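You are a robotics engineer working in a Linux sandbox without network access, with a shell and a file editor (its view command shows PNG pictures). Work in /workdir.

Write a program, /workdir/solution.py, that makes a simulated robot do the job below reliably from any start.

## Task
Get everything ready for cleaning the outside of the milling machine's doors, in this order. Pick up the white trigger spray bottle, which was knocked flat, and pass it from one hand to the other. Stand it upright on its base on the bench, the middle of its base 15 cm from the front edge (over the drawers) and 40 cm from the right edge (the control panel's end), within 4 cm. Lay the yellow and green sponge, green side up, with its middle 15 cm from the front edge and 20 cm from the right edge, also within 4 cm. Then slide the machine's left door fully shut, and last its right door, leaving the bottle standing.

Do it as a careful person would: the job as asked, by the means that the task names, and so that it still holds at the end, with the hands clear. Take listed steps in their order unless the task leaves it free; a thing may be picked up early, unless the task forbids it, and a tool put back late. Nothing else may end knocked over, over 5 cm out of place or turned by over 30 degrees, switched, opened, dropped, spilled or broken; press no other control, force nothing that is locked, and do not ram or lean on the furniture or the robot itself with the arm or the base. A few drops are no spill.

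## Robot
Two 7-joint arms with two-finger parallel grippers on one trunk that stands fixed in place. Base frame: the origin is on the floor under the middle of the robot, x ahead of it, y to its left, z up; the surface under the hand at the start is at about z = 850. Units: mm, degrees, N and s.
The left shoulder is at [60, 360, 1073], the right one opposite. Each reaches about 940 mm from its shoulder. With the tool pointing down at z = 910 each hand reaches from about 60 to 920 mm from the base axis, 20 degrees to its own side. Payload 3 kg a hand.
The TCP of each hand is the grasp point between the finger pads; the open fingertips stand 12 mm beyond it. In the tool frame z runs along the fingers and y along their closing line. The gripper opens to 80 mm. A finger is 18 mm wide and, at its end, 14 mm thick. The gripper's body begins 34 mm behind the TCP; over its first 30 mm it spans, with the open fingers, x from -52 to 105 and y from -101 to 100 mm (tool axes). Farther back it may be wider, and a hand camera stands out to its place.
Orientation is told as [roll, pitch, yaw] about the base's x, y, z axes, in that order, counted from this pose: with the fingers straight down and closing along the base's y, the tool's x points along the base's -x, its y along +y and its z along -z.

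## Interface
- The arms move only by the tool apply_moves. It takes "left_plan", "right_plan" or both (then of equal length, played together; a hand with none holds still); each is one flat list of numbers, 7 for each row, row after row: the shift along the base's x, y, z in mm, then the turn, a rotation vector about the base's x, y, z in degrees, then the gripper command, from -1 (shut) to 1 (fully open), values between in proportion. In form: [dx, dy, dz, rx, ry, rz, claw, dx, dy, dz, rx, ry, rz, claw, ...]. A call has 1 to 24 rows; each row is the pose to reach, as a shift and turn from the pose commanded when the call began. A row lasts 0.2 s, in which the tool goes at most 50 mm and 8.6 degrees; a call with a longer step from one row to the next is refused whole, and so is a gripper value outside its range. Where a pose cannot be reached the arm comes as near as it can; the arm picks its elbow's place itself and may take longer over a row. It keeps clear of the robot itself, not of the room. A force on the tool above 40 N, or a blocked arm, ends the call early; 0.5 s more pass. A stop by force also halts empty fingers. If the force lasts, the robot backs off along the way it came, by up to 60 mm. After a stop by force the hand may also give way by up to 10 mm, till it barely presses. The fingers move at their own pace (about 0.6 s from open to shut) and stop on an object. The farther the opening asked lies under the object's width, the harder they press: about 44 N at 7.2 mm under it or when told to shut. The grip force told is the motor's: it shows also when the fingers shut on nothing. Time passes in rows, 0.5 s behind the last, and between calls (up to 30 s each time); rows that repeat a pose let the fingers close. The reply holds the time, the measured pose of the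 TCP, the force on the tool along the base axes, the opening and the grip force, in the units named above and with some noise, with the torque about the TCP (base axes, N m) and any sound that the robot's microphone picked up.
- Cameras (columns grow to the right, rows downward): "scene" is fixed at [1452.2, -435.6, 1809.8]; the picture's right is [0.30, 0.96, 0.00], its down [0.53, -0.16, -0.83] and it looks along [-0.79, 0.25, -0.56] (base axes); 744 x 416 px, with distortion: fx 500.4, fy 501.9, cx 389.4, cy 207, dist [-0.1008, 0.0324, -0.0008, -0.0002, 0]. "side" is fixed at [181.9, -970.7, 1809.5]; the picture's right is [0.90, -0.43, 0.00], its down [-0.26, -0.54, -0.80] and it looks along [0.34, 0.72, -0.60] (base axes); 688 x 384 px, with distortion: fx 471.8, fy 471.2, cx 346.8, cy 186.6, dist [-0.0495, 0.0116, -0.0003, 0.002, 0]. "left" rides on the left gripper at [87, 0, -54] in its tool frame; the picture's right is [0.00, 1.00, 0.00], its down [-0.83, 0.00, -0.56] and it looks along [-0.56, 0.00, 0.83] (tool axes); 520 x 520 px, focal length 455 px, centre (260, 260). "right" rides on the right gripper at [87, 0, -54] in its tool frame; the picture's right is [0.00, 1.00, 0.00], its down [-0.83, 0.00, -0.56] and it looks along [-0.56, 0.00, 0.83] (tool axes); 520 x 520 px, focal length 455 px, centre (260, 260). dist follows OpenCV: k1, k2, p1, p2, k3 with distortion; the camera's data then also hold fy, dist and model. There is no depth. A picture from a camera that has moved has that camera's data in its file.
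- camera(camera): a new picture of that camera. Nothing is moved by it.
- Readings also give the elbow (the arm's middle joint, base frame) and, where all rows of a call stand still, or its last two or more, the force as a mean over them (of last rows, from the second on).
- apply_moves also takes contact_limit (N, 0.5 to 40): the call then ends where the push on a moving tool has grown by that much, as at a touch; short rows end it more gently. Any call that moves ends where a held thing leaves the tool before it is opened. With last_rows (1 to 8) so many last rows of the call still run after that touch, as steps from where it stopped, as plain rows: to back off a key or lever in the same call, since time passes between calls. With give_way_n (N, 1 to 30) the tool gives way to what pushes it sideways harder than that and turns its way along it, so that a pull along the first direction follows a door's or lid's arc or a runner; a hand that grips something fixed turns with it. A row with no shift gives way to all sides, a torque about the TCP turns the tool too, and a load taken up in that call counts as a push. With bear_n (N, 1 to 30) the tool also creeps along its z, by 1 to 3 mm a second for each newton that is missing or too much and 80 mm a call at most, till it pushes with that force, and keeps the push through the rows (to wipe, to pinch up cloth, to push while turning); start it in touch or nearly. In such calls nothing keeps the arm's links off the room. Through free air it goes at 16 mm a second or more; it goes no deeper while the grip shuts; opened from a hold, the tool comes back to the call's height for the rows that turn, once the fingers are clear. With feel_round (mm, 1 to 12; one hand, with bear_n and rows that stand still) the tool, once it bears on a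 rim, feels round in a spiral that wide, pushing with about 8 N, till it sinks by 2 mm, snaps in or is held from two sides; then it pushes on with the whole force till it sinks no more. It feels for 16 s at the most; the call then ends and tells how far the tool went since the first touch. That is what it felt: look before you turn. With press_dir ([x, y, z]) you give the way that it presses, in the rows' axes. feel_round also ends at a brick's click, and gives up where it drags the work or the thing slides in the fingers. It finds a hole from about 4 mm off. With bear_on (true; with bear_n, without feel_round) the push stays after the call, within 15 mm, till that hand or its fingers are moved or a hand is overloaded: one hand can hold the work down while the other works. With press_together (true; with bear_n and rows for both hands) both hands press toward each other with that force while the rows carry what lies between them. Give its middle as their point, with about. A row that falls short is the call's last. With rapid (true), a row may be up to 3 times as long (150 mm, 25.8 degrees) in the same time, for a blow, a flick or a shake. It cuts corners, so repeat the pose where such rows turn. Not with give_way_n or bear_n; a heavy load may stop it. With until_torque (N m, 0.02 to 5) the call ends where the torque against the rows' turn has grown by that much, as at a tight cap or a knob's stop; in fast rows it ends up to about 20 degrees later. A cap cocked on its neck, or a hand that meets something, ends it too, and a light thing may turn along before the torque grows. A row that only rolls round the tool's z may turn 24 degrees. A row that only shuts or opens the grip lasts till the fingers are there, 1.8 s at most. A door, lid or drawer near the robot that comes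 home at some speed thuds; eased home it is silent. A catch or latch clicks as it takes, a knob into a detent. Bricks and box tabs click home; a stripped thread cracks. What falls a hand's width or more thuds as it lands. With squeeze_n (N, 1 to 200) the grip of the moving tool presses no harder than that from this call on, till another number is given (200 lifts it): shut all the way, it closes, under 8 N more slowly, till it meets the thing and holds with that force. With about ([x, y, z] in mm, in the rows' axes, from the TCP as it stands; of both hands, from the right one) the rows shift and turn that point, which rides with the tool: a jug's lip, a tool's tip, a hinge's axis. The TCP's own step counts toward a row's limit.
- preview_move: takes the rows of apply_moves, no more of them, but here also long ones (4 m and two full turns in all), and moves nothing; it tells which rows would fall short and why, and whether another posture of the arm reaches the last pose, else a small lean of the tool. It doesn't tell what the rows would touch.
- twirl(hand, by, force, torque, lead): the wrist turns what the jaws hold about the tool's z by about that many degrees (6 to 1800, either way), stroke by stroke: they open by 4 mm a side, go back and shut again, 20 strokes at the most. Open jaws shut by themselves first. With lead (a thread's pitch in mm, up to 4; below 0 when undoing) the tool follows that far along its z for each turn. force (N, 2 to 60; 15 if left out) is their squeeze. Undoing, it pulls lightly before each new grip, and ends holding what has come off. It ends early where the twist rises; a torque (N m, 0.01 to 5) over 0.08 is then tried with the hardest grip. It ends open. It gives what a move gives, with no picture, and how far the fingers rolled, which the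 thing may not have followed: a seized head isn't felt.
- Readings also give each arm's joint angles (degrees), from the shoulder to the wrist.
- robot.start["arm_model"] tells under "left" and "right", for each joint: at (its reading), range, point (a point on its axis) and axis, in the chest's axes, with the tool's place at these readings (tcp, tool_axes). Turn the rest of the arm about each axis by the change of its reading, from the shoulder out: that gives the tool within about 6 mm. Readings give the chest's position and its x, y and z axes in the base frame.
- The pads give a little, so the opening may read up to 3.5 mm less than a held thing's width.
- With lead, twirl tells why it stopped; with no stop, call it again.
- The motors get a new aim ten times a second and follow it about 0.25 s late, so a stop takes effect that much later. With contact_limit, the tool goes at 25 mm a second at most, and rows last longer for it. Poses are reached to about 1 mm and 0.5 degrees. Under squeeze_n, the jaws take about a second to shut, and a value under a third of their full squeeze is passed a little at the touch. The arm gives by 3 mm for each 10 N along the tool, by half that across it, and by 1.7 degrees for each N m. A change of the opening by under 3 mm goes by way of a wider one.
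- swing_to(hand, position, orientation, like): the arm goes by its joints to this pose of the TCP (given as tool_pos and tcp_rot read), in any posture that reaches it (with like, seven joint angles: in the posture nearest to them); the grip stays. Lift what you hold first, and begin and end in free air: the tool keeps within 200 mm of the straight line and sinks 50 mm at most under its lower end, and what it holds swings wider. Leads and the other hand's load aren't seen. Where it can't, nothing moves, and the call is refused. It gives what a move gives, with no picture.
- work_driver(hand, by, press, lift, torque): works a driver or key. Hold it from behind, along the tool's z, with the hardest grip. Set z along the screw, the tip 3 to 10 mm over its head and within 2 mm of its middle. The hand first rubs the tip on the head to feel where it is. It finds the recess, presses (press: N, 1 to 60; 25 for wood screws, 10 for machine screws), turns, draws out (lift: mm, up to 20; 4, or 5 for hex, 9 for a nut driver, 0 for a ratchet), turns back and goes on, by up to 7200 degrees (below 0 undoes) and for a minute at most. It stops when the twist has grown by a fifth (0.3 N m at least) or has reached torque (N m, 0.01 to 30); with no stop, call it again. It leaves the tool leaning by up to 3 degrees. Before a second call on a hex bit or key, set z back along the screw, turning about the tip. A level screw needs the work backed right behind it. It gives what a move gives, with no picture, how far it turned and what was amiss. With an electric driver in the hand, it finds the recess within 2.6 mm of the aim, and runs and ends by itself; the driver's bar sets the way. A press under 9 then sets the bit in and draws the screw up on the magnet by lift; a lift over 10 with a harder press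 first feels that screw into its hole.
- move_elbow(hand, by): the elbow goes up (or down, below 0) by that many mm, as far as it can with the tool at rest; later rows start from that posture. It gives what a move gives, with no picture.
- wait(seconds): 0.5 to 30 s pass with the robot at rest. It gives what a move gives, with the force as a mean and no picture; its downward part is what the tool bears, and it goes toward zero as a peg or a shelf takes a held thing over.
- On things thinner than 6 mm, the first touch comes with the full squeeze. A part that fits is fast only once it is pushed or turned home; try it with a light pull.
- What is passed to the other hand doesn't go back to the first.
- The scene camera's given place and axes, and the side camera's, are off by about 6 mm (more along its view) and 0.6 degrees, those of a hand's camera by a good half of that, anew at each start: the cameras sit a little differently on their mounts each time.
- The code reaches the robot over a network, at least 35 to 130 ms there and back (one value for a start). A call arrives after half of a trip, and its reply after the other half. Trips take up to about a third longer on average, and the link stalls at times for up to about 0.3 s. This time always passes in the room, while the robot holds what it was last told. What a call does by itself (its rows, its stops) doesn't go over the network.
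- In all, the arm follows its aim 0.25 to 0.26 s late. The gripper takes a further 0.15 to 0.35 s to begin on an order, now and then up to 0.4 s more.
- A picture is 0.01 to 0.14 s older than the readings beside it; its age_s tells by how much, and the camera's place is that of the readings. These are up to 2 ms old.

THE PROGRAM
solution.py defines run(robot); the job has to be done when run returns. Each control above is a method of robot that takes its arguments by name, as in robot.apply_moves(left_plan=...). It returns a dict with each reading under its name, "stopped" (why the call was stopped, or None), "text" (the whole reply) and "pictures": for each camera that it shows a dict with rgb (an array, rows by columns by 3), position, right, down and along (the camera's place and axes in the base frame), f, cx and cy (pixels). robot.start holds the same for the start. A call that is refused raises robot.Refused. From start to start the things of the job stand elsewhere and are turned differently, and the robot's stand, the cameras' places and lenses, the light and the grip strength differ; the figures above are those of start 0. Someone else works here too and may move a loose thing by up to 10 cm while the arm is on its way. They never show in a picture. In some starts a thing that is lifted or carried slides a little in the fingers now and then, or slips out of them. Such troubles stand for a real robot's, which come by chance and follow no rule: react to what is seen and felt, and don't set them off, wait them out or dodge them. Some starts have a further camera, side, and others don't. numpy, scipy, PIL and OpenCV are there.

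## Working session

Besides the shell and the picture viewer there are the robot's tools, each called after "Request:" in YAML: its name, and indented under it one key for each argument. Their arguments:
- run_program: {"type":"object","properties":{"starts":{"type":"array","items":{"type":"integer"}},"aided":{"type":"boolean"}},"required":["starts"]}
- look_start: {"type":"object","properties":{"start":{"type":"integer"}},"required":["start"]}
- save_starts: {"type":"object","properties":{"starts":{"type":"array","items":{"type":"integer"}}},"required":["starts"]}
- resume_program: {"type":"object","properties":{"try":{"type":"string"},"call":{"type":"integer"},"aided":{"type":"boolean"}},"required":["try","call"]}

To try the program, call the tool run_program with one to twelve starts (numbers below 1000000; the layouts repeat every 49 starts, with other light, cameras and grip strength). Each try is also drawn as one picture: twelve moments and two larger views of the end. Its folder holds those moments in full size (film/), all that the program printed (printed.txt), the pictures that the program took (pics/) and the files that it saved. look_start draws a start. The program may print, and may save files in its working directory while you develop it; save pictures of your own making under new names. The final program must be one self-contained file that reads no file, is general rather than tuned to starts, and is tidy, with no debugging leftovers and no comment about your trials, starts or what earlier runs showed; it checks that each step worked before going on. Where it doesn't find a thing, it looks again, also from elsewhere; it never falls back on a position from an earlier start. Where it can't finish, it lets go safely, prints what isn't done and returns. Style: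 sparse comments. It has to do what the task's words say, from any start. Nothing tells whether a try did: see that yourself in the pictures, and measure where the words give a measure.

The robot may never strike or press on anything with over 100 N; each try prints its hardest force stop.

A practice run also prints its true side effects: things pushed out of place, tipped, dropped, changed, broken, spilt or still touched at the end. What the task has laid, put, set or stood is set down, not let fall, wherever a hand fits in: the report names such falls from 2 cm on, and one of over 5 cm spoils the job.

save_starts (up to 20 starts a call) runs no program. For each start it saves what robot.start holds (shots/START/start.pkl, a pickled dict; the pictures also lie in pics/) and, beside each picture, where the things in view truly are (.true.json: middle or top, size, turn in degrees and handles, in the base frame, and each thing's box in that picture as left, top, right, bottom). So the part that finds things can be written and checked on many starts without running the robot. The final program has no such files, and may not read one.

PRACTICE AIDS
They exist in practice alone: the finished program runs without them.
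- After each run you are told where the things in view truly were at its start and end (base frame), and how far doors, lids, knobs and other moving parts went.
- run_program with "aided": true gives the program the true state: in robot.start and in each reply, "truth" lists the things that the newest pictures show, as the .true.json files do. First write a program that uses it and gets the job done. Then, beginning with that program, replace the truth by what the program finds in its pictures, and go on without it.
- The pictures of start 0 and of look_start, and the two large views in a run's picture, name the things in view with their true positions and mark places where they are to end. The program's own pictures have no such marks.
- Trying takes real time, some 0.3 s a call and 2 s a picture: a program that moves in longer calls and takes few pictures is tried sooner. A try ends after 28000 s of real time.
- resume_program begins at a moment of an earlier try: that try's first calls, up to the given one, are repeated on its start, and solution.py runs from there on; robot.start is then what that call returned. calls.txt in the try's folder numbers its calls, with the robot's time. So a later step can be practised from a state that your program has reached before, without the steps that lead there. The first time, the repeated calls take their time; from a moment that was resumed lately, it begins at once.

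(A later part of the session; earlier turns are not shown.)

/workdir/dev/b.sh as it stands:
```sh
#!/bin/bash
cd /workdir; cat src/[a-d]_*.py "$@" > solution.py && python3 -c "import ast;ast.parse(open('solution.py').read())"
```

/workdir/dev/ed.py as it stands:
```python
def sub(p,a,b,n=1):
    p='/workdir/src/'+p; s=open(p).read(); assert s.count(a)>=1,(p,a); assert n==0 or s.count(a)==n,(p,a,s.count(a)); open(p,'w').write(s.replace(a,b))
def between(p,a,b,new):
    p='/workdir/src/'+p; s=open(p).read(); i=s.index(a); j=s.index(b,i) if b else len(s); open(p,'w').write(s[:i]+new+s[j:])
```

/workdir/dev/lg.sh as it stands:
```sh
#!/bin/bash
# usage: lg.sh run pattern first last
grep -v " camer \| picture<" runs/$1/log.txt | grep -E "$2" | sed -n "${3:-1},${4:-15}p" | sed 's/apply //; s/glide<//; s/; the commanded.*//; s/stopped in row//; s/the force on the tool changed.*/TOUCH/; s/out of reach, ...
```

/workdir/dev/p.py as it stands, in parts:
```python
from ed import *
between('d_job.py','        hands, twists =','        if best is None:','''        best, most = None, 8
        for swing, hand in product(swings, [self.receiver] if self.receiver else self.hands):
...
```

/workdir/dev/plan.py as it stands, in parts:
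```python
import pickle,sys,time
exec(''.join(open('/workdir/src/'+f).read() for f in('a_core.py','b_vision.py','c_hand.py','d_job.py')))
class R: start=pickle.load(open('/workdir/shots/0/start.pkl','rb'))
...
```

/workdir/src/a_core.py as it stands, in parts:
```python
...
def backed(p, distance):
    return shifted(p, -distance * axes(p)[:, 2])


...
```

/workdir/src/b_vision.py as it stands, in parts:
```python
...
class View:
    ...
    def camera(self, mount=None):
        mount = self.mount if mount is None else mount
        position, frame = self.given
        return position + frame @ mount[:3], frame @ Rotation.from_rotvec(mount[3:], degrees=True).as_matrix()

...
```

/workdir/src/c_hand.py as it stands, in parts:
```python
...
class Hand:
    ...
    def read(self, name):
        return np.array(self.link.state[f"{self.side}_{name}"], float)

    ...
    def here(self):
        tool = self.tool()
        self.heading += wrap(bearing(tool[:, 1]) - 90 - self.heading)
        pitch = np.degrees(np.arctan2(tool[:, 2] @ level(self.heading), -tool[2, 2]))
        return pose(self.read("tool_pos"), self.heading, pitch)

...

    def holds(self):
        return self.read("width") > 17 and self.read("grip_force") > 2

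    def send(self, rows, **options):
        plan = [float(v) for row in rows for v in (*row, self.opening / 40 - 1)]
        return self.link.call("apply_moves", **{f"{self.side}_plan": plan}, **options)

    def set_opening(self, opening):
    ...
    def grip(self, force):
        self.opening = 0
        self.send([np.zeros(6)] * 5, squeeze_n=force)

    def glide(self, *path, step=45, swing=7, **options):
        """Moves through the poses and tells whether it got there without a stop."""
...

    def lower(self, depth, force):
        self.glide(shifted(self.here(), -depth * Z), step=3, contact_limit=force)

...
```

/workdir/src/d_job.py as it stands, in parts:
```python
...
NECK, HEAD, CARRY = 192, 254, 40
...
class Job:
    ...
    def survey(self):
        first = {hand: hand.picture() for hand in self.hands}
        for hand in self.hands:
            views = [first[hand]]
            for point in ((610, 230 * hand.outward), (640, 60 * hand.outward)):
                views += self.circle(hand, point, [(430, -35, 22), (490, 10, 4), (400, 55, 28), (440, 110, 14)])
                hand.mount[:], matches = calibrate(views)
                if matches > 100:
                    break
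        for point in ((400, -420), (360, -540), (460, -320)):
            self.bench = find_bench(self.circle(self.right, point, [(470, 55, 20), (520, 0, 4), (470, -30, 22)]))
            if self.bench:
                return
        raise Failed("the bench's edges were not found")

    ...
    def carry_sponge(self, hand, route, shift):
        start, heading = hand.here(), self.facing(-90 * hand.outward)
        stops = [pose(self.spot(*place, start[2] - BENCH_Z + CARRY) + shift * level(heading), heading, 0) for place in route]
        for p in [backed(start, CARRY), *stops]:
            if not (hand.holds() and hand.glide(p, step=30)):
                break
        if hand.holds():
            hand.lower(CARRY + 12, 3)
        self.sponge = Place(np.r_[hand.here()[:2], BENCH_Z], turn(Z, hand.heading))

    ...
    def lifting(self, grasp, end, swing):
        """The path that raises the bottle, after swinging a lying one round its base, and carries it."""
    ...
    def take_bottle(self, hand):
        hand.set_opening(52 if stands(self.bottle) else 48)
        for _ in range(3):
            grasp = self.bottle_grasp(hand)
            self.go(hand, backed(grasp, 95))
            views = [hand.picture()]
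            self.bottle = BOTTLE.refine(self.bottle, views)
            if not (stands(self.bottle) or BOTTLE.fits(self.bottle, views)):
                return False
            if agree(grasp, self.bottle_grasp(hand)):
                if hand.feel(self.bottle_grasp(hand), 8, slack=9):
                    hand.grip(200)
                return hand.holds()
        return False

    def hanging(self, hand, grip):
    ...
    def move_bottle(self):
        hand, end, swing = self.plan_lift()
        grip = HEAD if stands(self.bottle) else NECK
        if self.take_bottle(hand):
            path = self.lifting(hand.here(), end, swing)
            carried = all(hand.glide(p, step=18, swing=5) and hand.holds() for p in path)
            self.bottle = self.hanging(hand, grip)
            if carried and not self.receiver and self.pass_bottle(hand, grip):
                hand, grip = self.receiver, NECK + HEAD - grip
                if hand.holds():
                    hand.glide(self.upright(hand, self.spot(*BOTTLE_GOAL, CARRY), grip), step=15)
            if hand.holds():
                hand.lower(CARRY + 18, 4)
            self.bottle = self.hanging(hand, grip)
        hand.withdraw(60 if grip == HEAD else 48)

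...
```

View /workdir/runs/018_start199/film.png

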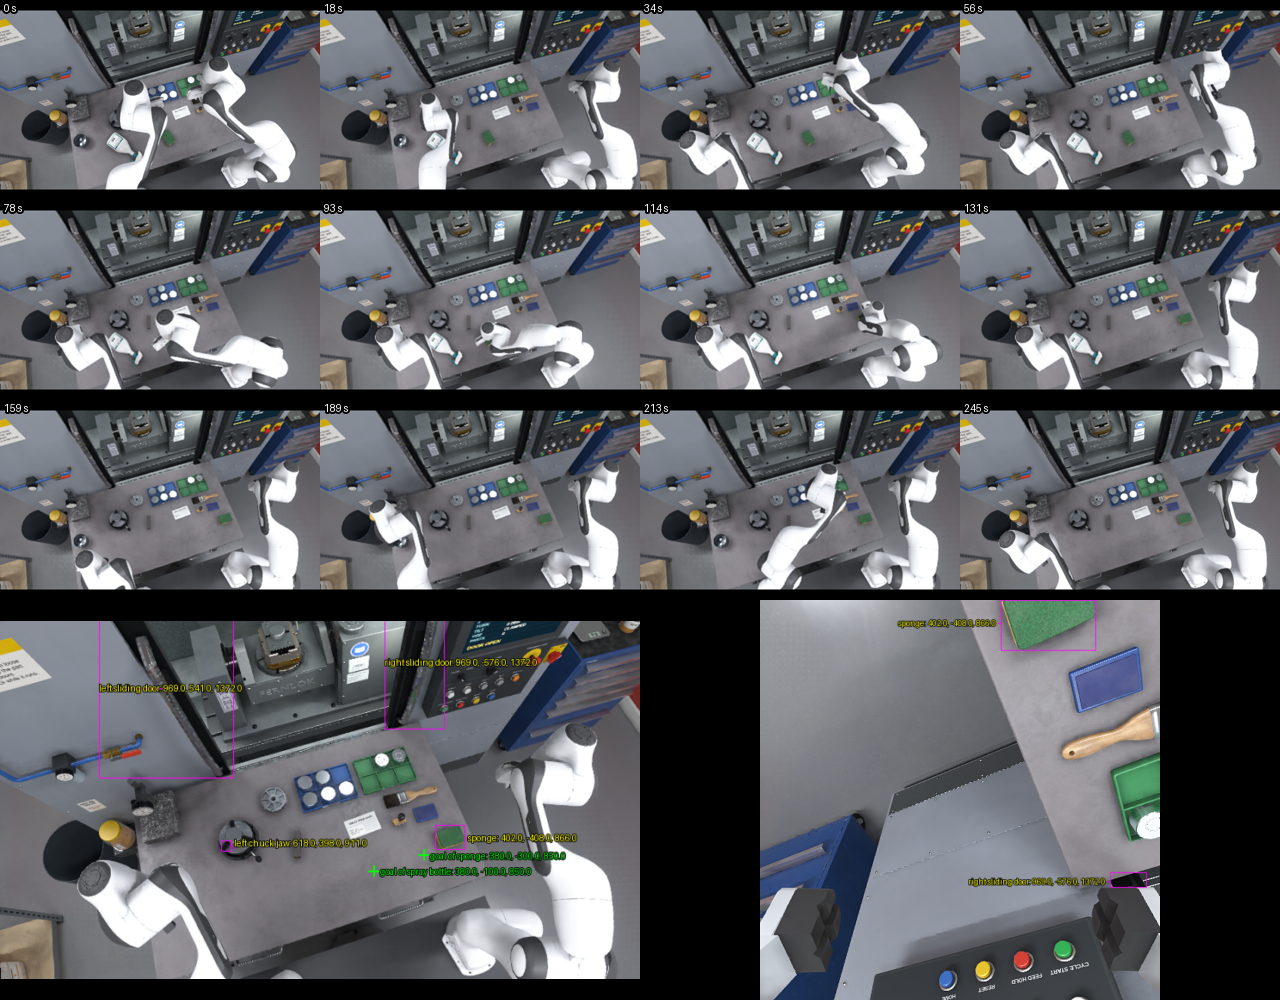

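```bash
cd /workdir; cat > solution.py <<'E'
import numpy as np
def show(tag, s):
    print(tag, s["time_s"], s["left_tool_pos"], "F", s["left_wrist_force"], "M", s["left_moment"], "w", s["left_width"], "g", s["left_grip_force"], s.get("stopped"))
def run(robot):
    print(robot.start["text"][:900]); show("start", robot.start)
    for i in range(3):
        show("still", robot.apply_moves(left_plan=[0,0,0,0,0,0,-1]))
    show("wait", robot.wait(seconds=1))
    show("grip", robot.apply_moves(left_plan=[0,0,0,0,0,0,-1]*5, squeeze_n=200))
    robot.camera(camera="left"); robot.camera(camera="scene")
E
for r in runs/*start8 runs/*start48; do echo $r; grep -h -B2 -A3 "left the tool" $r/log.txt 2>/dev/null | sed -E 's/q \[[^]]*\]//; s/apply //; s/, /,/g' | cut -c1-230 | head -8; done
```

```text
runs/016_start8
# 99 take_bottle True 0s
100 150.3 glide<_staged<stand_bottle<run l [368,269,928] F [0,1,0] w 0.0 16  B [413,310,877] -49.0 91 S [401,-457,866] 353.0 353.0 
101 151.1 glide<_staged<stand_bottle<run l [369,269,928] F [-1,0,0] w 0.0 16  B [413,310,877] -49.0 91 S [401,-457,866] 353.0 353.0 stopped in row 1 (left hand): the held thing left the tool; the commanded pose is now the measured
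102 152.8 glide<_staged<stand_bottle<run l [379,276,1006] F [1,0,0] w 0.0 16  B [413,310,877] -49.0 91 S [401,-457,866] 353.0 353.0 
103 154.2 glide<_staged<stand_bottle<run l [392,286,1033] F [1,-1,0] w 0.0 16  B [413,310,877] -49.0 91 S [401,-457,866] 353.0 353.0 
104 155.5 glide<_staged<stand_bottle<run l [402,296,1054] F [0,0,1] w 0.0 16  B [413,310,877] -49.0 91 S [401,-457,866] 353.0 353.0 
runs/017_start8
runs/012_start48
```

Request:
resume_program:
  try: "018_start199"
  call: 95
  aided: true

```text
start 199: the program ran to its end; ended at 155 s after 7 calls; force stops 0; side effects: spray is still touched; picture: runs/019_start199/film.png
truly, at the start (base frame, mm): spray bottle middle [413.0, 361.0, 877.0], turned -51.0 degrees; loading bench top [535.0, 125.0, 850.0], turned -90.0 degrees; sponge middle [398.0, 46.0, 866.0]; left sliding door middle [969.0, 541.0, 1372.0], slid to 353.0 (shut 0.0, open 353.0); right sliding door middle [969.0, -576.0, 1372.0], slid to 353.0 (shut 0.0, open 353.0)
truly, at the end (base frame, mm): spray bottle middle [400.0, 349.0, 1023.0], turned -49.0 degrees; loading bench top [535.0, 125.0, 850.0], turned -90.0 degrees; sponge middle [402.0, -409.0, 866.0]; left sliding door middle [969.0, 541.0, 1372.0], slid to 353.0 (shut 0.0, open 353.0); right sliding door middle [969.0, -576.0, 1372.0], slid to 353.0 (shut 0.0, open 353.0); spray bottle trigger middle [383.0, 382.0, 1113.0], turned to -0.0 degrees (shut 0.0, open 20.0); chuck lever middle [539.0, 301.0, 896.0], turned to 90.2 degrees (shut 0.0, open 100.0); right chuck jaw middle [618.0, 322.0, 911.0], slid to 7.9 (shut 0.0, open 10.0); round aluminium slug middle [640.0, 360.0, 917.0], turned -87.0 degrees; rear chuck jaw middle [684.0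, 360.0, 911.0], slid to 7.9 (shut 0.0, open 10.0); oilstone middle [555.0, 150.0, 862.0], turned -15.0 degrees; tool drawer middle [401.0, 410.0, 721.0], slid to 0.0 (shut 0.0, open 380.0); scrap tin middle [560.0, 660.0, 880.0], turned -90.0 degrees; aluminium offcut middle [542.0, 670.0, 861.0], turned -90.0 degrees; aluminium offcut middle [578.0, 671.0, 859.0], turned -90.0 degrees; spoked aluminium wheel middle [755.0, 190.0, 864.0], turned -80.0 degrees
truly, parts that move: left sliding door slides from 0 (shut) to 353 (open) mm: 353 at the start, 353 to 353 on the way, 353 at the end; right sliding door slides from 0 (shut) to 353 (open) mm: 353 at the start, 353 to 353 on the way, 353 at the end; chuck lever turns from 0 (shut) to 100 (open) degrees: 90.2 at the start, 90.2 to 90.2 on the way, 90.2 at the end; right chuck jaw slides from 0 (shut) to 10 (open) mm: 7.9 at the start, 7.9 to 7.9 on the way, 7.9 at the end; rear chuck jaw slides from 0 (shut) to 10 (open) mm: 7.9 at the start, 7.9 to 7.9 on the way, 7.9 at the end; left chuck jaw slides from 0 (shut) to 10 (open) mm: 7.9 at the start, 7.9 to 7.9 on the way, 7.9 at the end; spray bottle trigger turns from 0 (shut) to 20 (open) degrees: -0 at the start, -0 to -0 on the way, -0 at the end; air valve lever turns from 0 (shut) to 90 (open) degrees: 90 at the start, 90 to 90 on the way, 90 at the end
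time_s: 149.3
left_tool_pos: [403.4, 348.2, 1086.7]
left_tcp_rot: [-1.0, -80.0, -139.8]
left_wrist_force: [-0.2, -0.3, -8.0]
left_moment: [0.05, -0.1, 0.03]
left_width: 28.8
left_grip_force: 39.7
left_joint angles: [4.2, 10.2, -21.1, 117.8, 30.1, 129.3, -159.4]
left_elbow: [193.5, 381.3, 1369.6]
right_tool_pos: [400.5, -519.8, 1284.6]
right_tcp_rot: [0.0, 0.0, -24.7]
right_wrist_force: [0.7, -0.9, 0.0]
right_moment: [0.0, -0.01, 0.01]
right_width: 80.2
right_grip_force: 0.1
right_joint angles: [-34.5, -31.0, 6.5, 117.3, 3.4, 93.4, -4.0]
right_elbow: [-11.1, -301.9, 1387.1]
left joints allow a turn about the tool's z of: [50.0, -360.0]
chest position: [-0.1, -0.0, 1073.3]
chest axes: [[1.0, 0.0, 0.0001], [0.0, 1.0, 0.0], [-0.0001, 0.0, 1.0]]
start 149.3 [403.4, 348.2, 1086.7] F [-0.2, -0.3, -8.0] M [0.05, -0.1, 0.03] w 28.8 g 39.7 None
still 150.2 [403.3, 348.3, 1086.2] F [-0.6, 0.2, -7.8] M [-0.01, -0.05, 0.01] w 28.8 g 39.7 None
still 151.0 [403.3, 348.3, 1086.2] F [-0.2, -0.7, -8.6] M [0.05, -0.03, 0.01] w 28.8 g 39.6 None
still 151.8 [403.3, 348.2, 1086.2] F [1.0, 0.2, -7.6] M [0.02, -0.04, 0.0] w 28.8 g 39.1 None
wait 153.4 [403.3, 348.3, 1086.2] F [-0.4, 0.2, -8.2] M [0.04, -0.05, -0.01] w 28.8 g 39.0 None
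grip 155.1 [403.3, 348.3, 1086.2] F [-0.4, -0.6, -8.4] M [0.03, 0.01, -0.03] w 28.8 g 39.3 None
```

```bash
cd /workdir; python3 - <<'E'
import glob,re
for f in sorted(glob.glob('runs/01[0-8]_*/log.txt')):
    prev=None; out=[]
    for l in open(f):
        m=re.match(r'(\d+) ([\d.]+) (\w+) (\S+) ([lr]) \[(.*?)\] F \[(.*?)\] w ([\d.]+) (-?\d+)',l)
        if not m: continue
        n,t,_,who,side,pos,F,w,g=m.groups(); w=float(w); g=int(g)
        if who.startswith('grip<'): prev=(side,w,g); continue
        if who.startswith('set_opening') and prev and prev[0]==side: prev=None
        if prev and prev[0]==side and (abs(w-prev[1])>1.2 or abs(g-prev[2])>4):
            out.append(f"{n} {who[:32]} z{pos.split(',')[2]} F{F} w {prev[1]}->{w} g {prev[2]}->{g}"); prev=(side,w,g)
    if out: print(f.split('/')[1], *out[:3], sep='\n   ')
E
grep -E "^[#%]" runs/018_start244/log.txt | sed -n 3,22p | cut -c1-120
```

```text
012_start2
   35 glide<move_sponge<clear_sponge z 916 F0, 0, 0 w 34.6->32.0 g 9->9
   36 glide<move_sponge<clear_sponge z 915 F0, 0, 0 w 32.0->29.5 g 9->9
   109 glide<move_sponge<lay_sponge z 917 F0, 0, 0 w 33.6->29.9 g 8->9
012_start21
   39 glide<move_sponge<clear_sponge z 917 F0, 0, 0 w 32.6->28.9 g 9->10
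   40 glide<move_sponge<clear_sponge z 916 F1, 0, 0 w 28.9->27.3 g 10->11
   111 glide<move_sponge<lay_sponge z 916 F-1, 0, 0 w 33.8->30.1 g 8->9
012_start29
   37 glide<move_sponge<clear_sponge z 917 F0, 0, 0 w 33.8->30.7 g 9->10
   109 glide<move_sponge<lay_sponge z 918 F0, 1, 0 w 33.6->30.8 g 9->9
012_start38
   37 glide<move_sponge<clear_sponge z 918 F0, 1, 0 w 34.7->31.6 g 9->9
   109 glide<move_sponge<lay_sponge z 915 F0, 0, 0 w 33.1->28.9 g 8->9
   110 glide<move_sponge<lay_sponge z 919 F0, -1, 0 w 28.9->27.6 g 9->9
012_start48
   38 glide<move_sponge<clear_sponge z 916 F2, 0, 0 w 31.8->27.4 g 10->11
   65 glide<raise_bottle<stand_bottle z 928 F1, -1, -1 w 30.0->12.9 g 22->0
   123 glide<move_sponge<lay_sponge z 917 F0, 0, 0 w 34.3->28.6 g 8->11
013_start13
   60 glide<move_sponge<clear_sponge z 914 F0, 0, -1 w 33.1->26.5 g 8->10
   132 glide<move_sponge<lay_sponge z 916 F1, 0, -1 w 32.3->28.0 g 9->10
013_start20
   61 glide<move_sponge<clear_sponge z 917 F0, 0, 0 w 33.4->30.7 g 8->9
   133 glide<move_sponge<lay_sponge z 918 F0, -1, 0 w 34.3->30.9 g 8->10
013_start25
   62 glide<move_sponge<clear_sponge z 914 F0, 0, 1 w 25.5->15.6 g 9->0
   75 glide<move_sponge<clear_sponge z 917 F1, 0, 0 w 33.5->27.5 g 8->11
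   148 glide<move_sponge<lay_sponge z 917 F0, 0, -1 w 34.3->29.4 g 9->10
013_start27
   61 glide<move_sponge<clear_sponge z 916 F0, -1, 1 w 33.7->29.2 g 9->10
   62 glide<move_sponge<clear_sponge z 918 F0, 0, -1 w 29.2->35.7 g 10->7
   63 glide<move_sponge<clear_sponge z 917 F0, 0, 0 w 35.7->28.8 g 7->11
013_start44
   62 glide<move_sponge<clear_sponge z 917 F0, 1, -1 w 34.0->28.6 g 9->11
   63 glide<move_sponge<clear_sponge z 918 F0, 0, -1 w 28.6->31.7 g 11->8
   64 glide<move_sponge<clear_sponge z 914 F0, -1, 0 w 31.7->27.3 g 8->11
014_start27
   87 glide<carry_sponge<move_sponge<c z 922 F0, -1, 0 w 30.5->25.7 g 9->8
   88 glide<carry_sponge<move_sponge<c z 922 F-1, 0, 1 w 25.7->0.0 g 8->18
   125 glide<carry_sponge<move_sponge<c z 922 F0, 0, 0 w 30.7->37.5 g 8->5
014_start9
   75 glide<carry_sponge<move_sponge<c z 917 F-1, 0, -1 w 33.5->29.9 g 9->8
   76 glide<carry_sponge<move_sponge<c z 916 F0, 0, 0 w 29.9->6.5 g 8->17
   93 glide<carry_sponge<move_sponge<c z 917 F0, 1, -1 w 32.8->29.3 g 9->8
015_start102
   70 glide<carry_sponge<move_sponge<c z 916 F0, -1, 0 w 35.0->31.5 g 9->9
   71 glide<carry_sponge<move_sponge<c z 916 F1, 0, 0 w 31.5->29.2 g 9->10
   144 glide<carry_sponge<move_sponge<< z 915 F1, 0, 0 w 34.2->30.7 g 8->9
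015_start103
   72 glide<carry_sponge<move_sponge<c z 916 F0, -1, -1 w 35.0->31.3 g 9->9
   76 glide<lower<carry_sponge<move_sp z 879 F0, 0, 2 w 31.3->30.0 g 9->10
   146 glide<carry_sponge<move_sponge<< z 915 F0, 0, 0 w 34.3->31.0 g 9->10
015_start104
   69 glide<carry_sponge<move_sponge<c z 916 F-1, 0, 0 w 34.1->31.2 g 9->9
   70 glide<carry_sponge<move_sponge<c z 918 F0, 0, -1 w 31.2->28.6 g 9->10
   142 glide<carry_sponge<move_sponge<< z 917 F0, 0, 0 w 33.7->31.5 g 9->9
015_start105
   71 glide<carry_sponge<move_sponge<c z 917 F0, -1, 0 w 32.2->47.8 g 9->4
   72 glide<carry_sponge<move_sponge<c z 916 F0, 0, -1 w 47.8->31.2 g 4->10
   73 glide<carry_sponge<move_sponge<c z 919 F0, 0, 0 w 31.2->28.6 g 10->10
015_start106
   76 glide<carry_sponge<move_sponge<c z 916 F0, 1, 1 w 33.7->31.3 g 9->9
   77 glide<carry_sponge<move_sponge<c z 917 F-1, 0, 0 w 31.3->28.4 g 9->11
   150 glide<carry_sponge<move_sponge<< z 914 F0, 0, 0 w 33.0->30.7 g 9->10
015_start108
   71 glide<carry_sponge<move_sponge<c z 916 F0, 0, 0 w 34.3->28.2 g 8->11
   144 glide<carry_sponge<move_sponge<< z 916 F0, 0, -1 w 34.7->29.1 g 8->11
015_start113
   70 glide<carry_sponge<move_sponge<c z 916 F-1, 0, 0 w 36.0->33.5 g 9->9
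   71 glide<carry_sponge<move_sponge<c z 913 F-1, 0, 0 w 33.5->30.6 g 9->10
   144 glide<carry_sponge<move_sponge<< z 915 F0, 0, 0 w 36.0->33.3 g 9->9
015_start125
   78 glide<carry_sponge<move_sponge<c z 914 F-1, 0, 0 w 33.4->29.0 g 9->11
   152 glide<carry_sponge<move_sponge<< z 917 F0, 1, 0 w 31.3->28.4 g 10->10
   153 glide<carry_sponge<move_sponge<< z 921 F0, -1, 1 w 28.4->26.9 g 10->11
016_start10
   69 glide<carry_sponge<move_sponge<c z 916 F0, 0, 0 w 37.9->35.7 g 7->8
   94 glide<_staged<stand_bottle<run z 938 F-2, 7, -2 w 29.7->34.2 g 44->44
   175 glide<carry_sponge<move_sponge<< z 915 F0, 1, -1 w 38.1->35.5 g 8->8
016_start4
   72 glide<carry_sponge<move_sponge<c z 916 F0, 0, 0 w 34.5->31.1 g 9->9
   73 glide<carry_sponge<move_sponge<c z 917 F0, 0, 0 w 31.1->29.0 g 9->10
016_start5
   69 glide<carry_sponge<move_sponge<c z 916 F-1, 0, -1 w 35.5->32.3 g 8->8
   70 glide<carry_sponge<move_sponge<c z 916 F-1, 0, 0 w 32.3->29.6 g 8->10
016_start6
   71 glide<carry_sponge<move_sponge<c z 916 F0, 0, 0 w 34.3->31.0 g 8->9
   72 glide<carry_sponge<move_sponge<c z 917 F0, -1, 0 w 31.0->27.0 g 9->11
   94 glide<_staged<stand_bottle<run z 935 F-2, 5, -2 w 29.5->35.8 g 31->30
016_start7
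   69 glide<carry_sponge<move_sponge<c z 917 F1, 0, 1 w 33.3->30.5 g 10->10
   70 glide<carry_sponge<move_sponge<c z 916 F-1, 0, 0 w 30.5->28.5 g 10->11
   165 glide<carry_sponge<move_sponge<< z 915 F-1, -2, -1 w 33.9->30.1 g 9->10
016_start8
   78 glide<carry_sponge<move_sponge<c z 915 F0, 0, 0 w 33.1->29.8 g 9->9
   79 glide<carry_sponge<move_sponge<c z 918 F0, 0, 1 w 29.8->28.4 g 9->11
   100 glide<_staged<stand_bottle<run z 928 F0, 1, 0 w 29.8->0.0 g 20->16
017_start10
   69 glide<carry_sponge<move_sponge<< z 915 F0, 0, -1 w 38.0->36.8 g 8->7
017_start4
   70 glide<carry_sponge<move_sponge<< z 915 F0, 0, 0 w 35.4->31.6 g 8->10
   71 glide<carry_sponge<move_sponge<< z 916 F0, 0, 0 w 31.6->29.7 g 10->10
017_start5
   69 glide<carry_sponge<move_sponge<< z 916 F-1, 0, 0 w 35.0->32.6 g 8->9
   70 glide<carry_sponge<move_sponge<< z 916 F-1, 0, -1 w 32.6->29.9 g 9->10
017_start6
   69 glide<carry_sponge<move_sponge<< z 914 F1, 0, 1 w 35.1->32.5 g 8->9
   70 glide<carry_sponge<move_sponge<< z 918 F1, 0, -1 w 32.5->29.6 g 9->10
017_start8
   76 glide<carry_sponge<move_sponge<< z 915 F0, 1, -1 w 33.0->29.8 g 9->10
018_start196
   72 glide<carry_sponge<move_sponge<c z 916 F1, 0, 0 w 35.1->31.5 g 8->9
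   73 glide<carry_sponge<move_sponge<c z 916 F0, 0, -1 w 31.5->28.8 g 9->10
   146 glide<carry_sponge<move_sponge<< z 917 F0, 0, 0 w 34.4->30.7 g 9->10
018_start197
   71 glide<carry_sponge<move_sponge<c z 917 F-1, 0, 0 w 33.5->30.4 g 8->9
   72 glide<carry_sponge<move_sponge<c z 918 F1, 1, 0 w 30.4->28.1 g 9->10
   146 glide<carry_sponge<move_sponge<< z 917 F0, 0, 0 w 33.7->31.3 g 9->9
018_start198
   72 glide<carry_sponge<move_sponge<c z 915 F0, 0, 0 w 34.8->32.1 g 9->9
   73 glide<carry_sponge<move_sponge<c z 919 F0, 1, -1 w 32.1->28.9 g 9->10
   148 glide<carry_sponge<move_sponge<< z 917 F0, 0, -1 w 34.8->31.3 g 8->9
018_start199
   69 glide<carry_sponge<move_sponge<c z 916 F2, -1, 0 w 34.3->31.1 g 9->10
   95 glide<move_bottle<stand_bottle<r z 1086 F1, 1, -8 w 29.7->29.7 g 40->0
018_start205
   74 glide<carry_sponge<move_sponge<c z 916 F0, 0, -1 w 31.4->27.6 g 9->10
   75 glide<carry_sponge<move_sponge<c z 917 F0, 0, 0 w 27.6->3.8 g 10->14
   93 glide<carry_sponge<move_sponge<c z 917 F0, 0, 0 w 31.8->29.2 g 9->9
018_start207
   68 glide<carry_sponge<move_sponge<c z 916 F1, 0, 0 w 34.5->32.1 g 9->9
   69 glide<carry_sponge<move_sponge<c z 917 F0, 0, 0 w 32.1->29.4 g 9->10
   140 glide<carry_sponge<move_sponge<< z 916 F0, 0, 0 w 33.8->31.4 g 9->9
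018_start208
   68 glide<carry_sponge<move_sponge<c z 916 F0, 1, 1 w 37.7->35.0 g 7->8
   140 glide<carry_sponge<move_sponge<< z 915 F0, -1, 0 w 37.8->36.5 g 7->7
018_start209
   68 glide<carry_sponge<move_sponge<c z 916 F-1, 0, -1 w 34.7->31.0 g 9->9
   69 glide<carry_sponge<move_sponge<c z 917 F0, -1, 0 w 31.0->28.7 g 9->10
   140 glide<carry_sponge<move_sponge<< z 915 F0, 1, 0 w 35.0->31.5 g 9->9
018_start221
   72 glide<carry_sponge<move_sponge<c z 917 F-1, 1, 0 w 35.2->28.7 g 8->11
   150 glide<carry_sponge<move_sponge<< z 918 F0, 0, -1 w 33.4->28.1 g 9->11
018_start226
   79 glide<carry_sponge<move_sponge<c z 916 F0, 0, -1 w 36.3->30.4 g 9->10
   80 glide<carry_sponge<move_sponge<c z 916 F0, 0, 0 w 30.4->28.2 g 10->11
   152 glide<carry_sponge<move_sponge<< z 917 F0, 0, 0 w 33.5->26.3 g 9->11
018_start235
   74 glide<carry_sponge<move_sponge<c z 916 F0, 1, 0 w 32.8->29.7 g 9->9
   148 glide<carry_sponge<move_sponge<< z 916 F0, 0, 0 w 34.5->30.8 g 9->10
   149 glide<carry_sponge<move_sponge<< z 917 F0, 0, 0 w 30.8->29.3 g 10->10
018_start244
   76 glide<carry_sponge<move_sponge<c z 916 F1, 0, 0 w 36.1->29.0 g 8->11
   150 glide<carry_sponge<move_sponge<< z 916 F0, 0, -1 w 34.6->29.0 g 8->10
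# 48 find_bench [276, -447, 850] x-0 up 0s
% 55 bottle True [570, 492, 877] x128 z-142 [99, 86, 94] 20102
% 55 bottle False [570, 493, 877] x-52 z-142 [99, 51, 91] 14701
% 55 bottle False [570, 493, 877] x-51 z-141 [99, 51, 91] 14699
% 55 bottle True [570, 493, 877] x128 z-142 [99, 86, 94] 20099
% 55 bottle True [570, 492, 877] x128 z-142 [99, 86, 94] 20111
# 55 search bottle [570, 492, 877] x128 z-142 3s
% 62 sponge False [438, 75, 850] x150 up [100, 98, 33] 13737
% 62 sponge False [438, 75, 850] x-28 up [100, 98, 30] 13718
% 62 sponge False [438, 75, 850] x150 up [100, 97, 36] 13700
% 62 sponge False [438, 75, 850] x-30 up [100, 97, 35] 13692
% 62 sponge False [438, 75, 850] x-29 up [100, 98, 34] 13719
# 62 search sponge None 1s
% 68 sponge True [438, 75, 850] x153 up [99, 97, 67] 12537
% 68 sponge True [438, 75, 850] x-27 up [99, 97, 67] 12537
% 68 sponge True [438, 75, 850] x150 up [99, 98, 66] 12515
% 68 sponge True [438, 74, 850] x-29 up [100, 97, 68] 12487
% 68 sponge True [439, 75, 850] x-27 up [99, 97, 66] 12521
# 68 search sponge [438, 75, 850] x153 up 1s
% 71 sponge True [440, 74, 850] x152 up [100, 94, 80] 5651
```

```bash
cd /workdir; for r in runs/01[4-8]_*; do echo -n "${r#runs/}: "; grep -E "^# [0-9]+ search sponge" $r/log.txt | head -3 | awk '{print $5 $6}' | tr -d '[' | tr '\n' ' '; echo -n " | "; grep -E "grip<(take_bottle|pass_bottle)" $r/log.txt | sed -E 's/.* w ([0-9.]+) .*/\1/' | tr '\n' ' '; echo -n " | hov "; grep -c "take_bottle" <(ls $r); done
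```

```text
014_start27:  | 30.0 24.7  | hov 1
014_start9:  | 30.0 24.7  | hov 1
015_start102:  | 29.9 24.1  | hov 1
015_start103:  | 29.6 24.0  | hov 1
015_start104:  | 29.9 24.7  | hov 1
015_start105:  | 29.8 25.0  | hov 1
015_start106:  | 29.6 24.1  | hov 1
015_start108:  | 30.0 24.6  | hov 1
015_start113:  | 30.0 24.7  | hov 1
015_start125:  | 29.4 24.2  | hov 1
016_start10:  | 29.7 29.2 24.4  | hov 2
016_start4:  | 29.8 30.3  | hov 2
016_start5:  | 29.6  | hov 8
016_start6:  | 29.5 30.0  | hov 8
016_start7:  | 29.6 29.9 25.0  | hov 2
016_start8:  | 29.8 29.7 25.6  | hov 2
017_start10: 451,185, 450,185, 401,-408,  | 29.2  | hov 8
017_start4: 481,-21, 482,-22, 401,-455,  | 29.6 30.2  | hov 2
017_start5: 466,74, 464,72, 403,-358,  | 29.9 24.0  | hov 2
017_start6: 520,53, 522,52, 401,-408,  | 30.2 29.9  | hov 2
017_start8: 592,-33, 591,-34, 592,-35,  | 30.0 24.0 24.1 30.2  | hov 3
018_start196: 417,57, 418,56, 402,-456,  | 30.2 25.0  | hov 1
018_start197: 426,169, 428,168, 401,-406,  | 29.6 24.5  | hov 1
018_start198: 485,-84, 484,-87, 402,-501,  | 29.9 24.1  | hov 1
018_start199: 398,46, 396,46, 403,-408,  | 29.7  | hov 1
018_start205: 525,236, 524,235, 525,231,  | 30.1 24.8  | hov 1
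018_start207: 502,26, 501,26, 452,-454,  | 29.7 25.2  | hov 1
018_start208: 454,67, 454,67, 449,-457,  | 28.8 23.9  | hov 1
018_start209: 431,49, 431,48, 451,-456,  | 30.6 24.2  | hov 1
018_start221: 475,294, 475,295, 401,-354,  | 29.4 24.5  | hov 1
018_start226: 612,40, 612,40, 612,38,  | 29.7 24.4  | hov 1
018_start235: 421,134, 424,131, 401,-455,  | 29.7 24.7  | hov 1
018_start244: None1s 438,75, 440,75,  | 30.1 24.6  | hov 1
```

```bash
cd /workdir; python3 - <<'E'
import sys; sys.path.insert(0,'dev')
from ed import *
sub('c_hand.py','''    def holds(self):
        return self.read("width") > 17 and self.read("grip_force") > 2
''','''    def holds(self):
        """Whether a thing is between the shut fingers. A grip that is felt to be slack is shut again."""
        for _ in range(3):
            if self.opening == 0 and self.read("grip_force") < 2:
                self.send([np.zeros(6)] * 3)
        return self.opening == 0 and self.read("width") > 17
''')
sub('c_hand.py','''    def lower(self, depth, force):''','''    def carry(self, path, **pace):
        """Takes the held thing along the path, or back to its first pose if the way is barred."""
        for done, p in enumerate(path):
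            arrived = self.glide(p, **pace)
            if not self.holds():
                return False
            if not arrived:
                self.glide(*path[:done][::-1], **pace)
                return False
        return True

    def lower(self, depth, force):''')
sub('d_job.py','''        for p in [backed(start, CARRY), *stops]:
            if not (hand.holds() and hand.glide(p, step=30)):
                break
''','''        hand.carry([backed(start, CARRY), *stops], step=30)
''')
sub('d_job.py','''            path = self.lifting(hand.here(), end, swing)
            carried = all(hand.glide(p, step=18, swing=5) and hand.holds() for p in path)
''','''            carried = hand.carry(self.lifting(hand.here(), end, swing), step=18, swing=5)
''')
sub('d_job.py','''                    hand.grip(200)
                return hand.holds()
        return False
''','''                    hand.grip(200)
                return hand.holds() and hand.read("width") < 35
        return False
''')
sub('d_job.py','(490, 10, 4)','(470, 10, 4)')
E
grep -n "def move_bottle" -A18 src/d_job.py; grep -n "def pass_bottle" -A24 src/d_job.py
```

```text
257:    def move_bottle(self):
258-        hand, end, swing = self.plan_lift()
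259-        grip = HEAD if stands(self.bottle) else NECK
260-        if self.take_bottle(hand):
261-            carried = hand.carry(self.lifting(hand.here(), end, swing), step=18, swing=5)
262-            self.bottle = self.hanging(hand, grip)
263-            if carried and not self.receiver and self.pass_bottle(hand, grip):
264-                hand, grip = self.receiver, NECK + HEAD - grip
265-                if hand.holds():
266-                    hand.glide(self.upright(hand, self.spot(*BOTTLE_GOAL, CARRY), grip), step=15)
267-            if hand.holds():
268-                hand.lower(CARRY + 18, 4)
269-            self.bottle = self.hanging(hand, grip)
270-        hand.withdraw(60 if grip == HEAD else 48)
271-
272-    def stand_bottle(self):
273-        for _ in range(8):
274-            if self.receiver and stands(self.bottle) and length(self.bottle.origin - self.spot(*BOTTLE_GOAL)) < 25:
275-                return
236:    def pass_bottle(self, giver, grip):
237-        taker, second = self.other(giver), NECK + HEAD - grip
238-        self.link.call("wait", seconds=0.6)
239-        grasp = self.upright(taker, self.bottle.origin, second)
240-        taker.set_opening(52 if second == HEAD else 44)
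241-        self.travel(taker, backed(grasp, 85))
242-        views = [taker.picture()]
243-        fits = [BOTTLE.refine(Place(self.bottle.origin, turn(Z, angle) @ self.bottle.axes), views) for angle in (0, 180)]
244-        seen = max(fits, key=lambda place: BOTTLE.score(place, views))
245-        if second == HEAD and length(seen.origin - self.bottle.origin) < 30:
246-            grasp = self.upright(taker, seen.origin, second)
247-        if giver.holds() and taker.glide(backed(grasp, 70)) and taker.feel(grasp, 6, slack=6):
248-            taker.grip(200)
249-        if not taker.holds():
250-            taker.withdraw(52)
251-            self.rest(taker)
252-            return False
253-        self.receiver = taker
254-        giver.withdraw(42 if grip == NECK else 52)
255-        return True
256-
257-    def move_bottle(self):
258-        hand, end, swing = self.plan_lift()
259-        grip = HEAD if stands(self.bottle) else NECK
260-        if self.take_bottle(hand):
```

```bash
cd /workdir; dev/b.sh dev/log.py; cat > dev/ev.py <<'E'
import glob,re,sys
for f in sorted(glob.glob(f'/workdir/runs/{sys.argv[1]}_*/log.txt')):
    prev=None; out=[]
    for l in open(f):
        if re.match(r'#.*(None|False)',l): out.append(l.strip()[2:60]); continue
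        m=re.match(r'(\d+) ([\d.]+) (\w+) (\S+) ([lr]) \[(.*?)\] F \[(.*?)\] w ([\d.]+) (-?\d+)',l)
        if not m: continue
        n,t,_,who,side,pos,F,w,g=m.groups(); w=float(w); g=int(g)
        for k in ('left the tool','passed its limit','blocked','thud','out of reach'):
            if k in l and 'slide_door' not in who: out.append(f'{n} {who[:36]} {k}')
        if who.startswith('holds'): out.append(f'{n} reshut w{w} g{g}')
        if who.startswith('grip<'): prev=(side,w,g,'sponge' in who); continue
        if who.startswith('set_opening') and prev and prev[0]==side: prev=None
        if prev and prev[0]==side:
            odd=(w<22 or w>prev[1]+2.5) if prev[3] else (abs(w-prev[1])>0.7 or abs(g-prev[2])>4)
            if odd: out.append(f"{n} {'S' if prev[3] else 'B'} {who[:22]} z{pos.split(',')[2]} F{F.replace(' ','')} w {prev[1]}->{w} g {prev[2]}->{g}")
            if odd or prev[3]: prev=(side,w,g,prev[3])
    print(f.split('/')[3], open(f.replace('log','printed')).read()[:150].strip(), '; '.join(out[:int(sys.argv[2]) if len(sys.argv)>2 else 8]))
E
```

```text
(no output)
```

Request:
run_program:
  starts: [199,27,44,48]
  aided: true

```text
start 199: the program ran to its end; ended at 436 s after 262 calls; force stops 0; side effects: none; picture: runs/020_start199/film.png
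truly, at the start (base frame, mm): spray bottle middle [413.0, 361.0, 877.0], turned -51.0 degrees; loading bench top [535.0, 125.0, 850.0], turned -90.0 degrees; sponge middle [398.0, 46.0, 866.0]; left sliding door middle [969.0, 541.0, 1372.0], slid to 353.0 (shut 0.0, open 353.0); right sliding door middle [969.0, -576.0, 1372.0], slid to 353.0 (shut 0.0, open 353.0)
truly, at the end (base frame, mm): spray bottle middle [375.0, -98.0, 985.0], turned 0.0 degrees; loading bench top [535.0, 125.0, 850.0], turned -90.0 degrees; sponge middle [378.0, -296.0, 866.0]; left sliding door middle [969.0, 188.0, 1372.0], slid to 0.0 (shut 0.0, open 353.0); right sliding door middle [969.0, -223.0, 1372.0], slid to -0.0 (shut 0.0, open 353.0); left chuck jaw middle [618.0, 398.0, 911.0], slid to 7.9 (shut 0.0, open 10.0)
truly, parts that move: left sliding door slides from 0 (shut) to 353 (open) mm: 353 at the start, 0 to 353 on the way, 0 at the end; right sliding door slides from 0 (shut) to 353 (open) mm: 353 at the start, -0 to 353 on the way, -0 at the end; chuck lever turns from 0 (shut) to 100 (open) degrees: 90.2 at the start, 90.2 to 90.2 on the way, 90.2 at the end; right chuck jaw slides from 0 (shut) to 10 (open) mm: 7.9 at the start, 7.9 to 7.9 on the way, 7.9 at the end; rear chuck jaw slides from 0 (shut) to 10 (open) mm: 7.9 at the start, 7.9 to 7.9 on the way, 7.9 at the end; left chuck jaw slides from 0 (shut) to 10 (open) mm: 7.9 at the start, 7.9 to 7.9 on the way, 7.9 at the end; spray bottle trigger turns from 0 (shut) to 20 (open) degrees: -0 at the start, -0 to -0 on the way, -0 at the end; air valve lever turns from 0 (shut) to 90 (open) degrees: 90 at the start, 90 to 90 on the way, 90 at the end

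start 27: the program ran to its end; ended at 411 s after 250 calls; force stops 0; side effects: none; picture: runs/020_start27/film.png
truly, at the start (base frame, mm): spray bottle middle [413.0, 311.0, 877.0], turned -51.0 degrees; loading bench top [535.0, 75.0, 850.0], turned -90.0 degrees; sponge middle [602.0, -21.0, 866.0]; left sliding door middle [969.0, 491.0, 1372.0], slid to 353.0 (shut 0.0, open 353.0); right sliding door middle [969.0, -626.0, 1372.0], slid to 353.0 (shut 0.0, open 353.0)
truly, at the end (base frame, mm): spray bottle middle [374.0, -148.0, 985.0], turned 0.0 degrees; loading bench top [535.0, 75.0, 850.0], turned -90.0 degrees; sponge middle [375.0, -348.0, 866.0]; left sliding door middle [969.0, 138.0, 1372.0], slid to -0.0 (shut 0.0, open 353.0); right sliding door middle [969.0, -273.0, 1372.0], slid to -0.0 (shut 0.0, open 353.0); spray bottle trigger middle [337.0, -148.0, 1075.0], turned to -0.0 degrees (shut 0.0, open 20.0); scrap tin middle [560.0, 610.0, 880.0], turned -90.0 degrees
truly, parts that move: left sliding door slides from 0 (shut) to 353 (open) mm: 353 at the start, -0 to 353 on the way, -0 at the end; right sliding door slides from 0 (shut) to 353 (open) mm: 353 at the start, -0 to 353 on the way, -0 at the end; chuck lever turns from 0 (shut) to 100 (open) degrees: 90.2 at the start, 90.2 to 90.2 on the way, 90.2 at the end; right chuck jaw slides from 0 (shut) to 10 (open) mm: 7.9 at the start, 7.9 to 7.9 on the way, 7.9 at the end; left chuck jaw slides from 0 (shut) to 10 (open) mm: 7.9 at the start, 7.9 to 7.9 on the way, 7.9 at the end; rear chuck jaw slides from 0 (shut) to 10 (open) mm: 7.9 at the start, 7.9 to 7.9 on the way, 7.9 at the end; spray bottle trigger turns from 0 (shut) to 20 (open)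 degrees: -0 at the start, -0 to -0 on the way, -0 at the end; air valve lever turns from 0 (shut) to 90 (open) degrees: 90 at the start, 90 to 90 on the way, 90 at the end

start 44: the program ran to its end; ended at 410 s after 256 calls; force stops 0; side effects: none; picture: runs/020_start44/film.png
truly, at the start (base frame, mm): spray bottle middle [413.0, 411.0, 877.0], turned -51.0 degrees; loading bench top [535.0, 175.0, 850.0], turned -90.0 degrees; sponge middle [491.0, 47.0, 866.0]; left sliding door middle [969.0, 591.0, 1372.0], slid to 353.0 (shut 0.0, open 353.0); right sliding door middle [969.0, -526.0, 1372.0], slid to 353.0 (shut 0.0, open 353.0)
truly, at the end (base frame, mm): spray bottle middle [371.0, -50.0, 985.0], turned 0.0 degrees; loading bench top [535.0, 175.0, 850.0], turned -90.0 degrees; sponge middle [375.0, -249.0, 866.0]; left sliding door middle [969.0, 238.0, 1372.0], slid to -0.0 (shut 0.0, open 353.0); right sliding door middle [969.0, -173.0, 1372.0], slid to -0.0 (shut 0.0, open 353.0); left chuck jaw middle [618.0, 448.0, 911.0], slid to 7.9 (shut 0.0, open 10.0); chuck lever middle [539.0, 351.0, 896.0], turned to 90.2 degrees (shut 0.0, open 100.0); round aluminium slug middle [640.0, 410.0, 917.0], turned -87.0 degrees
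truly, parts that move: left sliding door slides from 0 (shut) to 353 (open) mm: 353 at the start, -0 to 353 on the way, -0 at the end; right sliding door slides from 0 (shut) to 353 (open) mm: 353 at the start, -0 to 353 on the way, -0 at the end; chuck lever turns from 0 (shut) to 100 (open) degrees: 90.2 at the start, 90.2 to 90.2 on the way, 90.2 at the end; right chuck jaw slides from 0 (shut) to 10 (open) mm: 7.9 at the start, 7.9 to 7.9 on the way, 7.9 at the end; rear chuck jaw slides from 0 (shut) to 10 (open) mm: 7.9 at the start, 7.9 to 7.9 on the way, 7.9 at the end; left chuck jaw slides from 0 (shut) to 10 (open) mm: 7.9 at the start, 7.9 to 7.9 on the way, 7.9 at the end; spray bottle trigger turns from 0 (shut) to 20 (open) degrees: -0 at the start, -0 to -0 on the way, -0 at the end; vise switch turns from 0 (shut) to 90 (open) degrees: 0 at the start, 0 to 0 on the way, 0 at the end

start 48: the program ran to its end; ended at 396 s after 240 calls; force stops 0; side effects: none; picture: runs/020_start48/film.png
truly, at the start (base frame, mm): spray bottle middle [463.0, 411.0, 877.0], turned -51.0 degrees; loading bench top [585.0, 175.0, 850.0], turned -90.0 degrees; sponge middle [438.0, 75.0, 866.0]; left sliding door middle [1019.0, 591.0, 1372.0], slid to 353.0 (shut 0.0, open 353.0); right sliding door middle [1019.0, -526.0, 1372.0], slid to 353.0 (shut 0.0, open 353.0)
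truly, at the end (base frame, mm): spray bottle middle [423.0, -47.0, 985.0], turned 0.0 degrees; loading bench top [585.0, 175.0, 850.0], turned -90.0 degrees; sponge middle [428.0, -249.0, 866.0]; left sliding door middle [1019.0, 238.0, 1372.0], slid to -0.0 (shut 0.0, open 353.0); right sliding door middle [1019.0, -173.0, 1372.0], slid to -0.0 (shut 0.0, open 353.0)
truly, parts that move: left sliding door slides from 0 (shut) to 353 (open) mm: 353 at the start, 0 to 353 on the way, -0 at the end; right sliding door slides from 0 (shut) to 353 (open) mm: 353 at the start, 0 to 353 on the way, -0 at the end; chuck lever turns from 0 (shut) to 100 (open) degrees: 90.2 at the start, 90.2 to 90.2 on the way, 90.2 at the end; right chuck jaw slides from 0 (shut) to 10 (open) mm: 7.9 at the start, 7.9 to 7.9 on the way, 7.9 at the end; left chuck jaw slides from 0 (shut) to 10 (open) mm: 7.9 at the start, 7.9 to 7.9 on the way, 7.9 at the end; spray bottle trigger turns from 0 (shut) to 20 (open) degrees: -0 at the start, -0 to -0 on the way, -0 at the end; rear chuck jaw slides from 0 (shut) to 10 (open) mm: 7.9 at the start, 7.9 to 7.9 on the way, 7.9 at the end; vise switch turns from 0 (shut) to 90 (open) degrees: 0 at the start, 0 to 0 on the way, 0 at the end
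```

```bash
cd /workdir; python3 dev/ev.py 020; dev/lg.sh 020_start199 "move_bottle|take_bottle" 6 40 200 | sed -E 's/q \[[^]]*\]//; s/S \[.*//' 
```

```text
020_start199  86 glide<carry<move_bottle<stand_bottle left the tool; 86 B glide<carry<move_bottl z 928 F1,-1,0 w 29.9->0.3 g 41->31; 127 B glide<move_bottle<stan z 1144 F0,0,-3 w 25.0->24.0 g 41->40
020_start27  
020_start44  
020_start48  58 search sponge None 1s; 115 B glide<move_bottle<stan z 1144 F0,0,-2 w 24.6->23.9 g 23->22
85 137.7 grip<take_bottle<move_bottle<stand_bottle l [373,323,878] F [0,0,0] w 29.9 41  B [414,361,877] -50.0 91 
# 85 take_bottle True 0s
86 140.2 carry<move_bottle<stand_bottle l [371,321,928] F [1,-1,0] w 0.3 31  B [401,354,877] -45.0 91 
87 142.2 set_opening<withdraw<move_bottle<stand_bottle l [371,321,928] F [0,0,0] w 48.4 0  B [401,354,877] -45.0 91 
88 144.0 withdraw<move_bottle<stand_bottle l [369,320,1038] F [-1,0,0] w 48.4 0  B [401,354,877] -45.0 91 
99 162.0 travel<take_bottle<move_bottle l [363,309,971] F [0,0,0] w 48.4 0  B [401,354,877] -45.0 91 
102 165.9 feel<take_bottle<move_bottle l [362,312,917] F [0,0,0] w 48.4 0  B [401,354,877] -45.0 91 
103 168.2 feel<take_bottle<move_bottle l [363,312,877] F [1,0,0] w 48.4 0  B [401,354,877] -45.0 91 
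104 170.2 grip<take_bottle<move_bottle<stand_bottle l [363,312,877] F [0,0,1] w 30.2 40  B [401,354,877] -45.0 91 
# 104 take_bottle True 0s
105 171.4 carry<move_bottle<stand_bottle l [360,309,928] F [0,1,-4] w 30.2 40  B [398,350,914] -45.0 74 
106 172.9 carry<move_bottle<stand_bottle l [362,313,972] F [0,-1,-3] w 30.2 40  B [395,349,943] -44.0 58 
107 174.1 carry<move_bottle<stand_bottle l [370,320,1006] F [0,0,-4] w 30.2 40  B [397,350,966] -44.0 43 
108 175.6 carry<move_bottle<stand_bottle l [381,328,1030] F [0,0,-3] w 30.2 41  B [399,350,981] -43.0 28 
109 177.0 carry<move_bottle<stand_bottle l [392,339,1056] F [0,0,-8] w 30.2 41  B [393,344,1000] -43.0 1 
110 178.4 carry<move_bottle<stand_bottle l [392,340,1086] F [0,0,-8] w 30.2 41  B [387,339,1029] -43.0 6 
111 180.1 carry<move_bottle<stand_bottle l [389,282,1086] F [1,0,-8] w 29.9 40  B [383,278,1028] -20.0 8 
112 183.1 carry<move_bottle<stand_bottle l [380,70,1082] F [0,0,-8] w 29.8 40  B [377,62,1025] 3.0 7 
113 185.2 carry<move_bottle<stand_bottle l [381,-51,1082] F [0,0,-8] w 29.8 40  B [378,-49,1024] 3.0 3 
114 186.4 wait pass_bottle<move_bottle<stand_bottle<run r [399,-520,1279] F [-1,0,1] w 79.8 0  B [378,-48,1025] 3.0 4 
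115 188.2 set_opening<pass_bottle<move_bottle<stand_bottle r [399,-520,1279] F [0,0,1] w 52.0 0  B [378,-48,1025] 3.0 4 
116 189.1 travel<pass_bottle<move_bottle r [399,-520,1279] F [0,0,0] w 52.0 0  B [378,-48,1025] 3.0 4 
117 192.1 swing travel<pass_bottle<move_bottle<stand_bottle r [381,-51,1250] F [-1,0,0] w 52.0 0  B [378,-48,1025] 3.0 3 
118 192.9 travel<pass_bottle<move_bottle r [381,-52,1230] F [1,0,-1] w 52.0 0  B [378,-49,1025] 3.0 3 
121 194.9 pass_bottle<move_bottle<stand_bottle r [382,-52,1215] F [0,0,0] w 52.0 0  B [378,-49,1025] 3.0 3 
122 196.8 feel<pass_bottle<move_bottle r [382,-51,1183] F [1,0,0] w 52.0 0  B [378,-49,1025] 3.0 3 
123 199.0 feel<pass_bottle<move_bottle r [380,-52,1144] F [0,0,0] w 52.0 0  B [378,-49,1025] 3.0 3 
124 201.0 grip<pass_bottle<move_bottle<stand_bottle r [380,-51,1144] F [-1,0,1] w 25.0 41  B [378,-51,1025] 3.0 1 
125 203.1 set_opening<withdraw<pass_bottle<move_bottle l [382,-51,1083] F [-1,0,0] w 41.5 0  B [378,-52,1022] 0.0 1 
126 204.9 withdraw<pass_bottle<move_bottle l [382,61,1083] F [0,0,1] w 41.5 0  B [378,-52,1022] 0.0 1 
127 206.3 move_bottle<stand_bottle<run r [379,-100,1144] F [0,0,-3] w 24.0 40  B [377,-100,1025] 0.0 1 
128 210.4 lower<move_bottle<stand_bottle r [380,-98,1105] F [-1,0,0] w 24.0 41  B [378,-98,986] 0.0 1 
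129 212.7 set_opening<withdraw<move_bottle<stand_bottle r [380,-98,1105] F [0,1,0] w 59.8 0  B [375,-98,985] 0.0 0 
130 214.5 withdraw<move_bottle<stand_bottle r [380,-99,1214] F [0,0,0] w 59.8 0  B [375,-98,985] 0.0 0 
```

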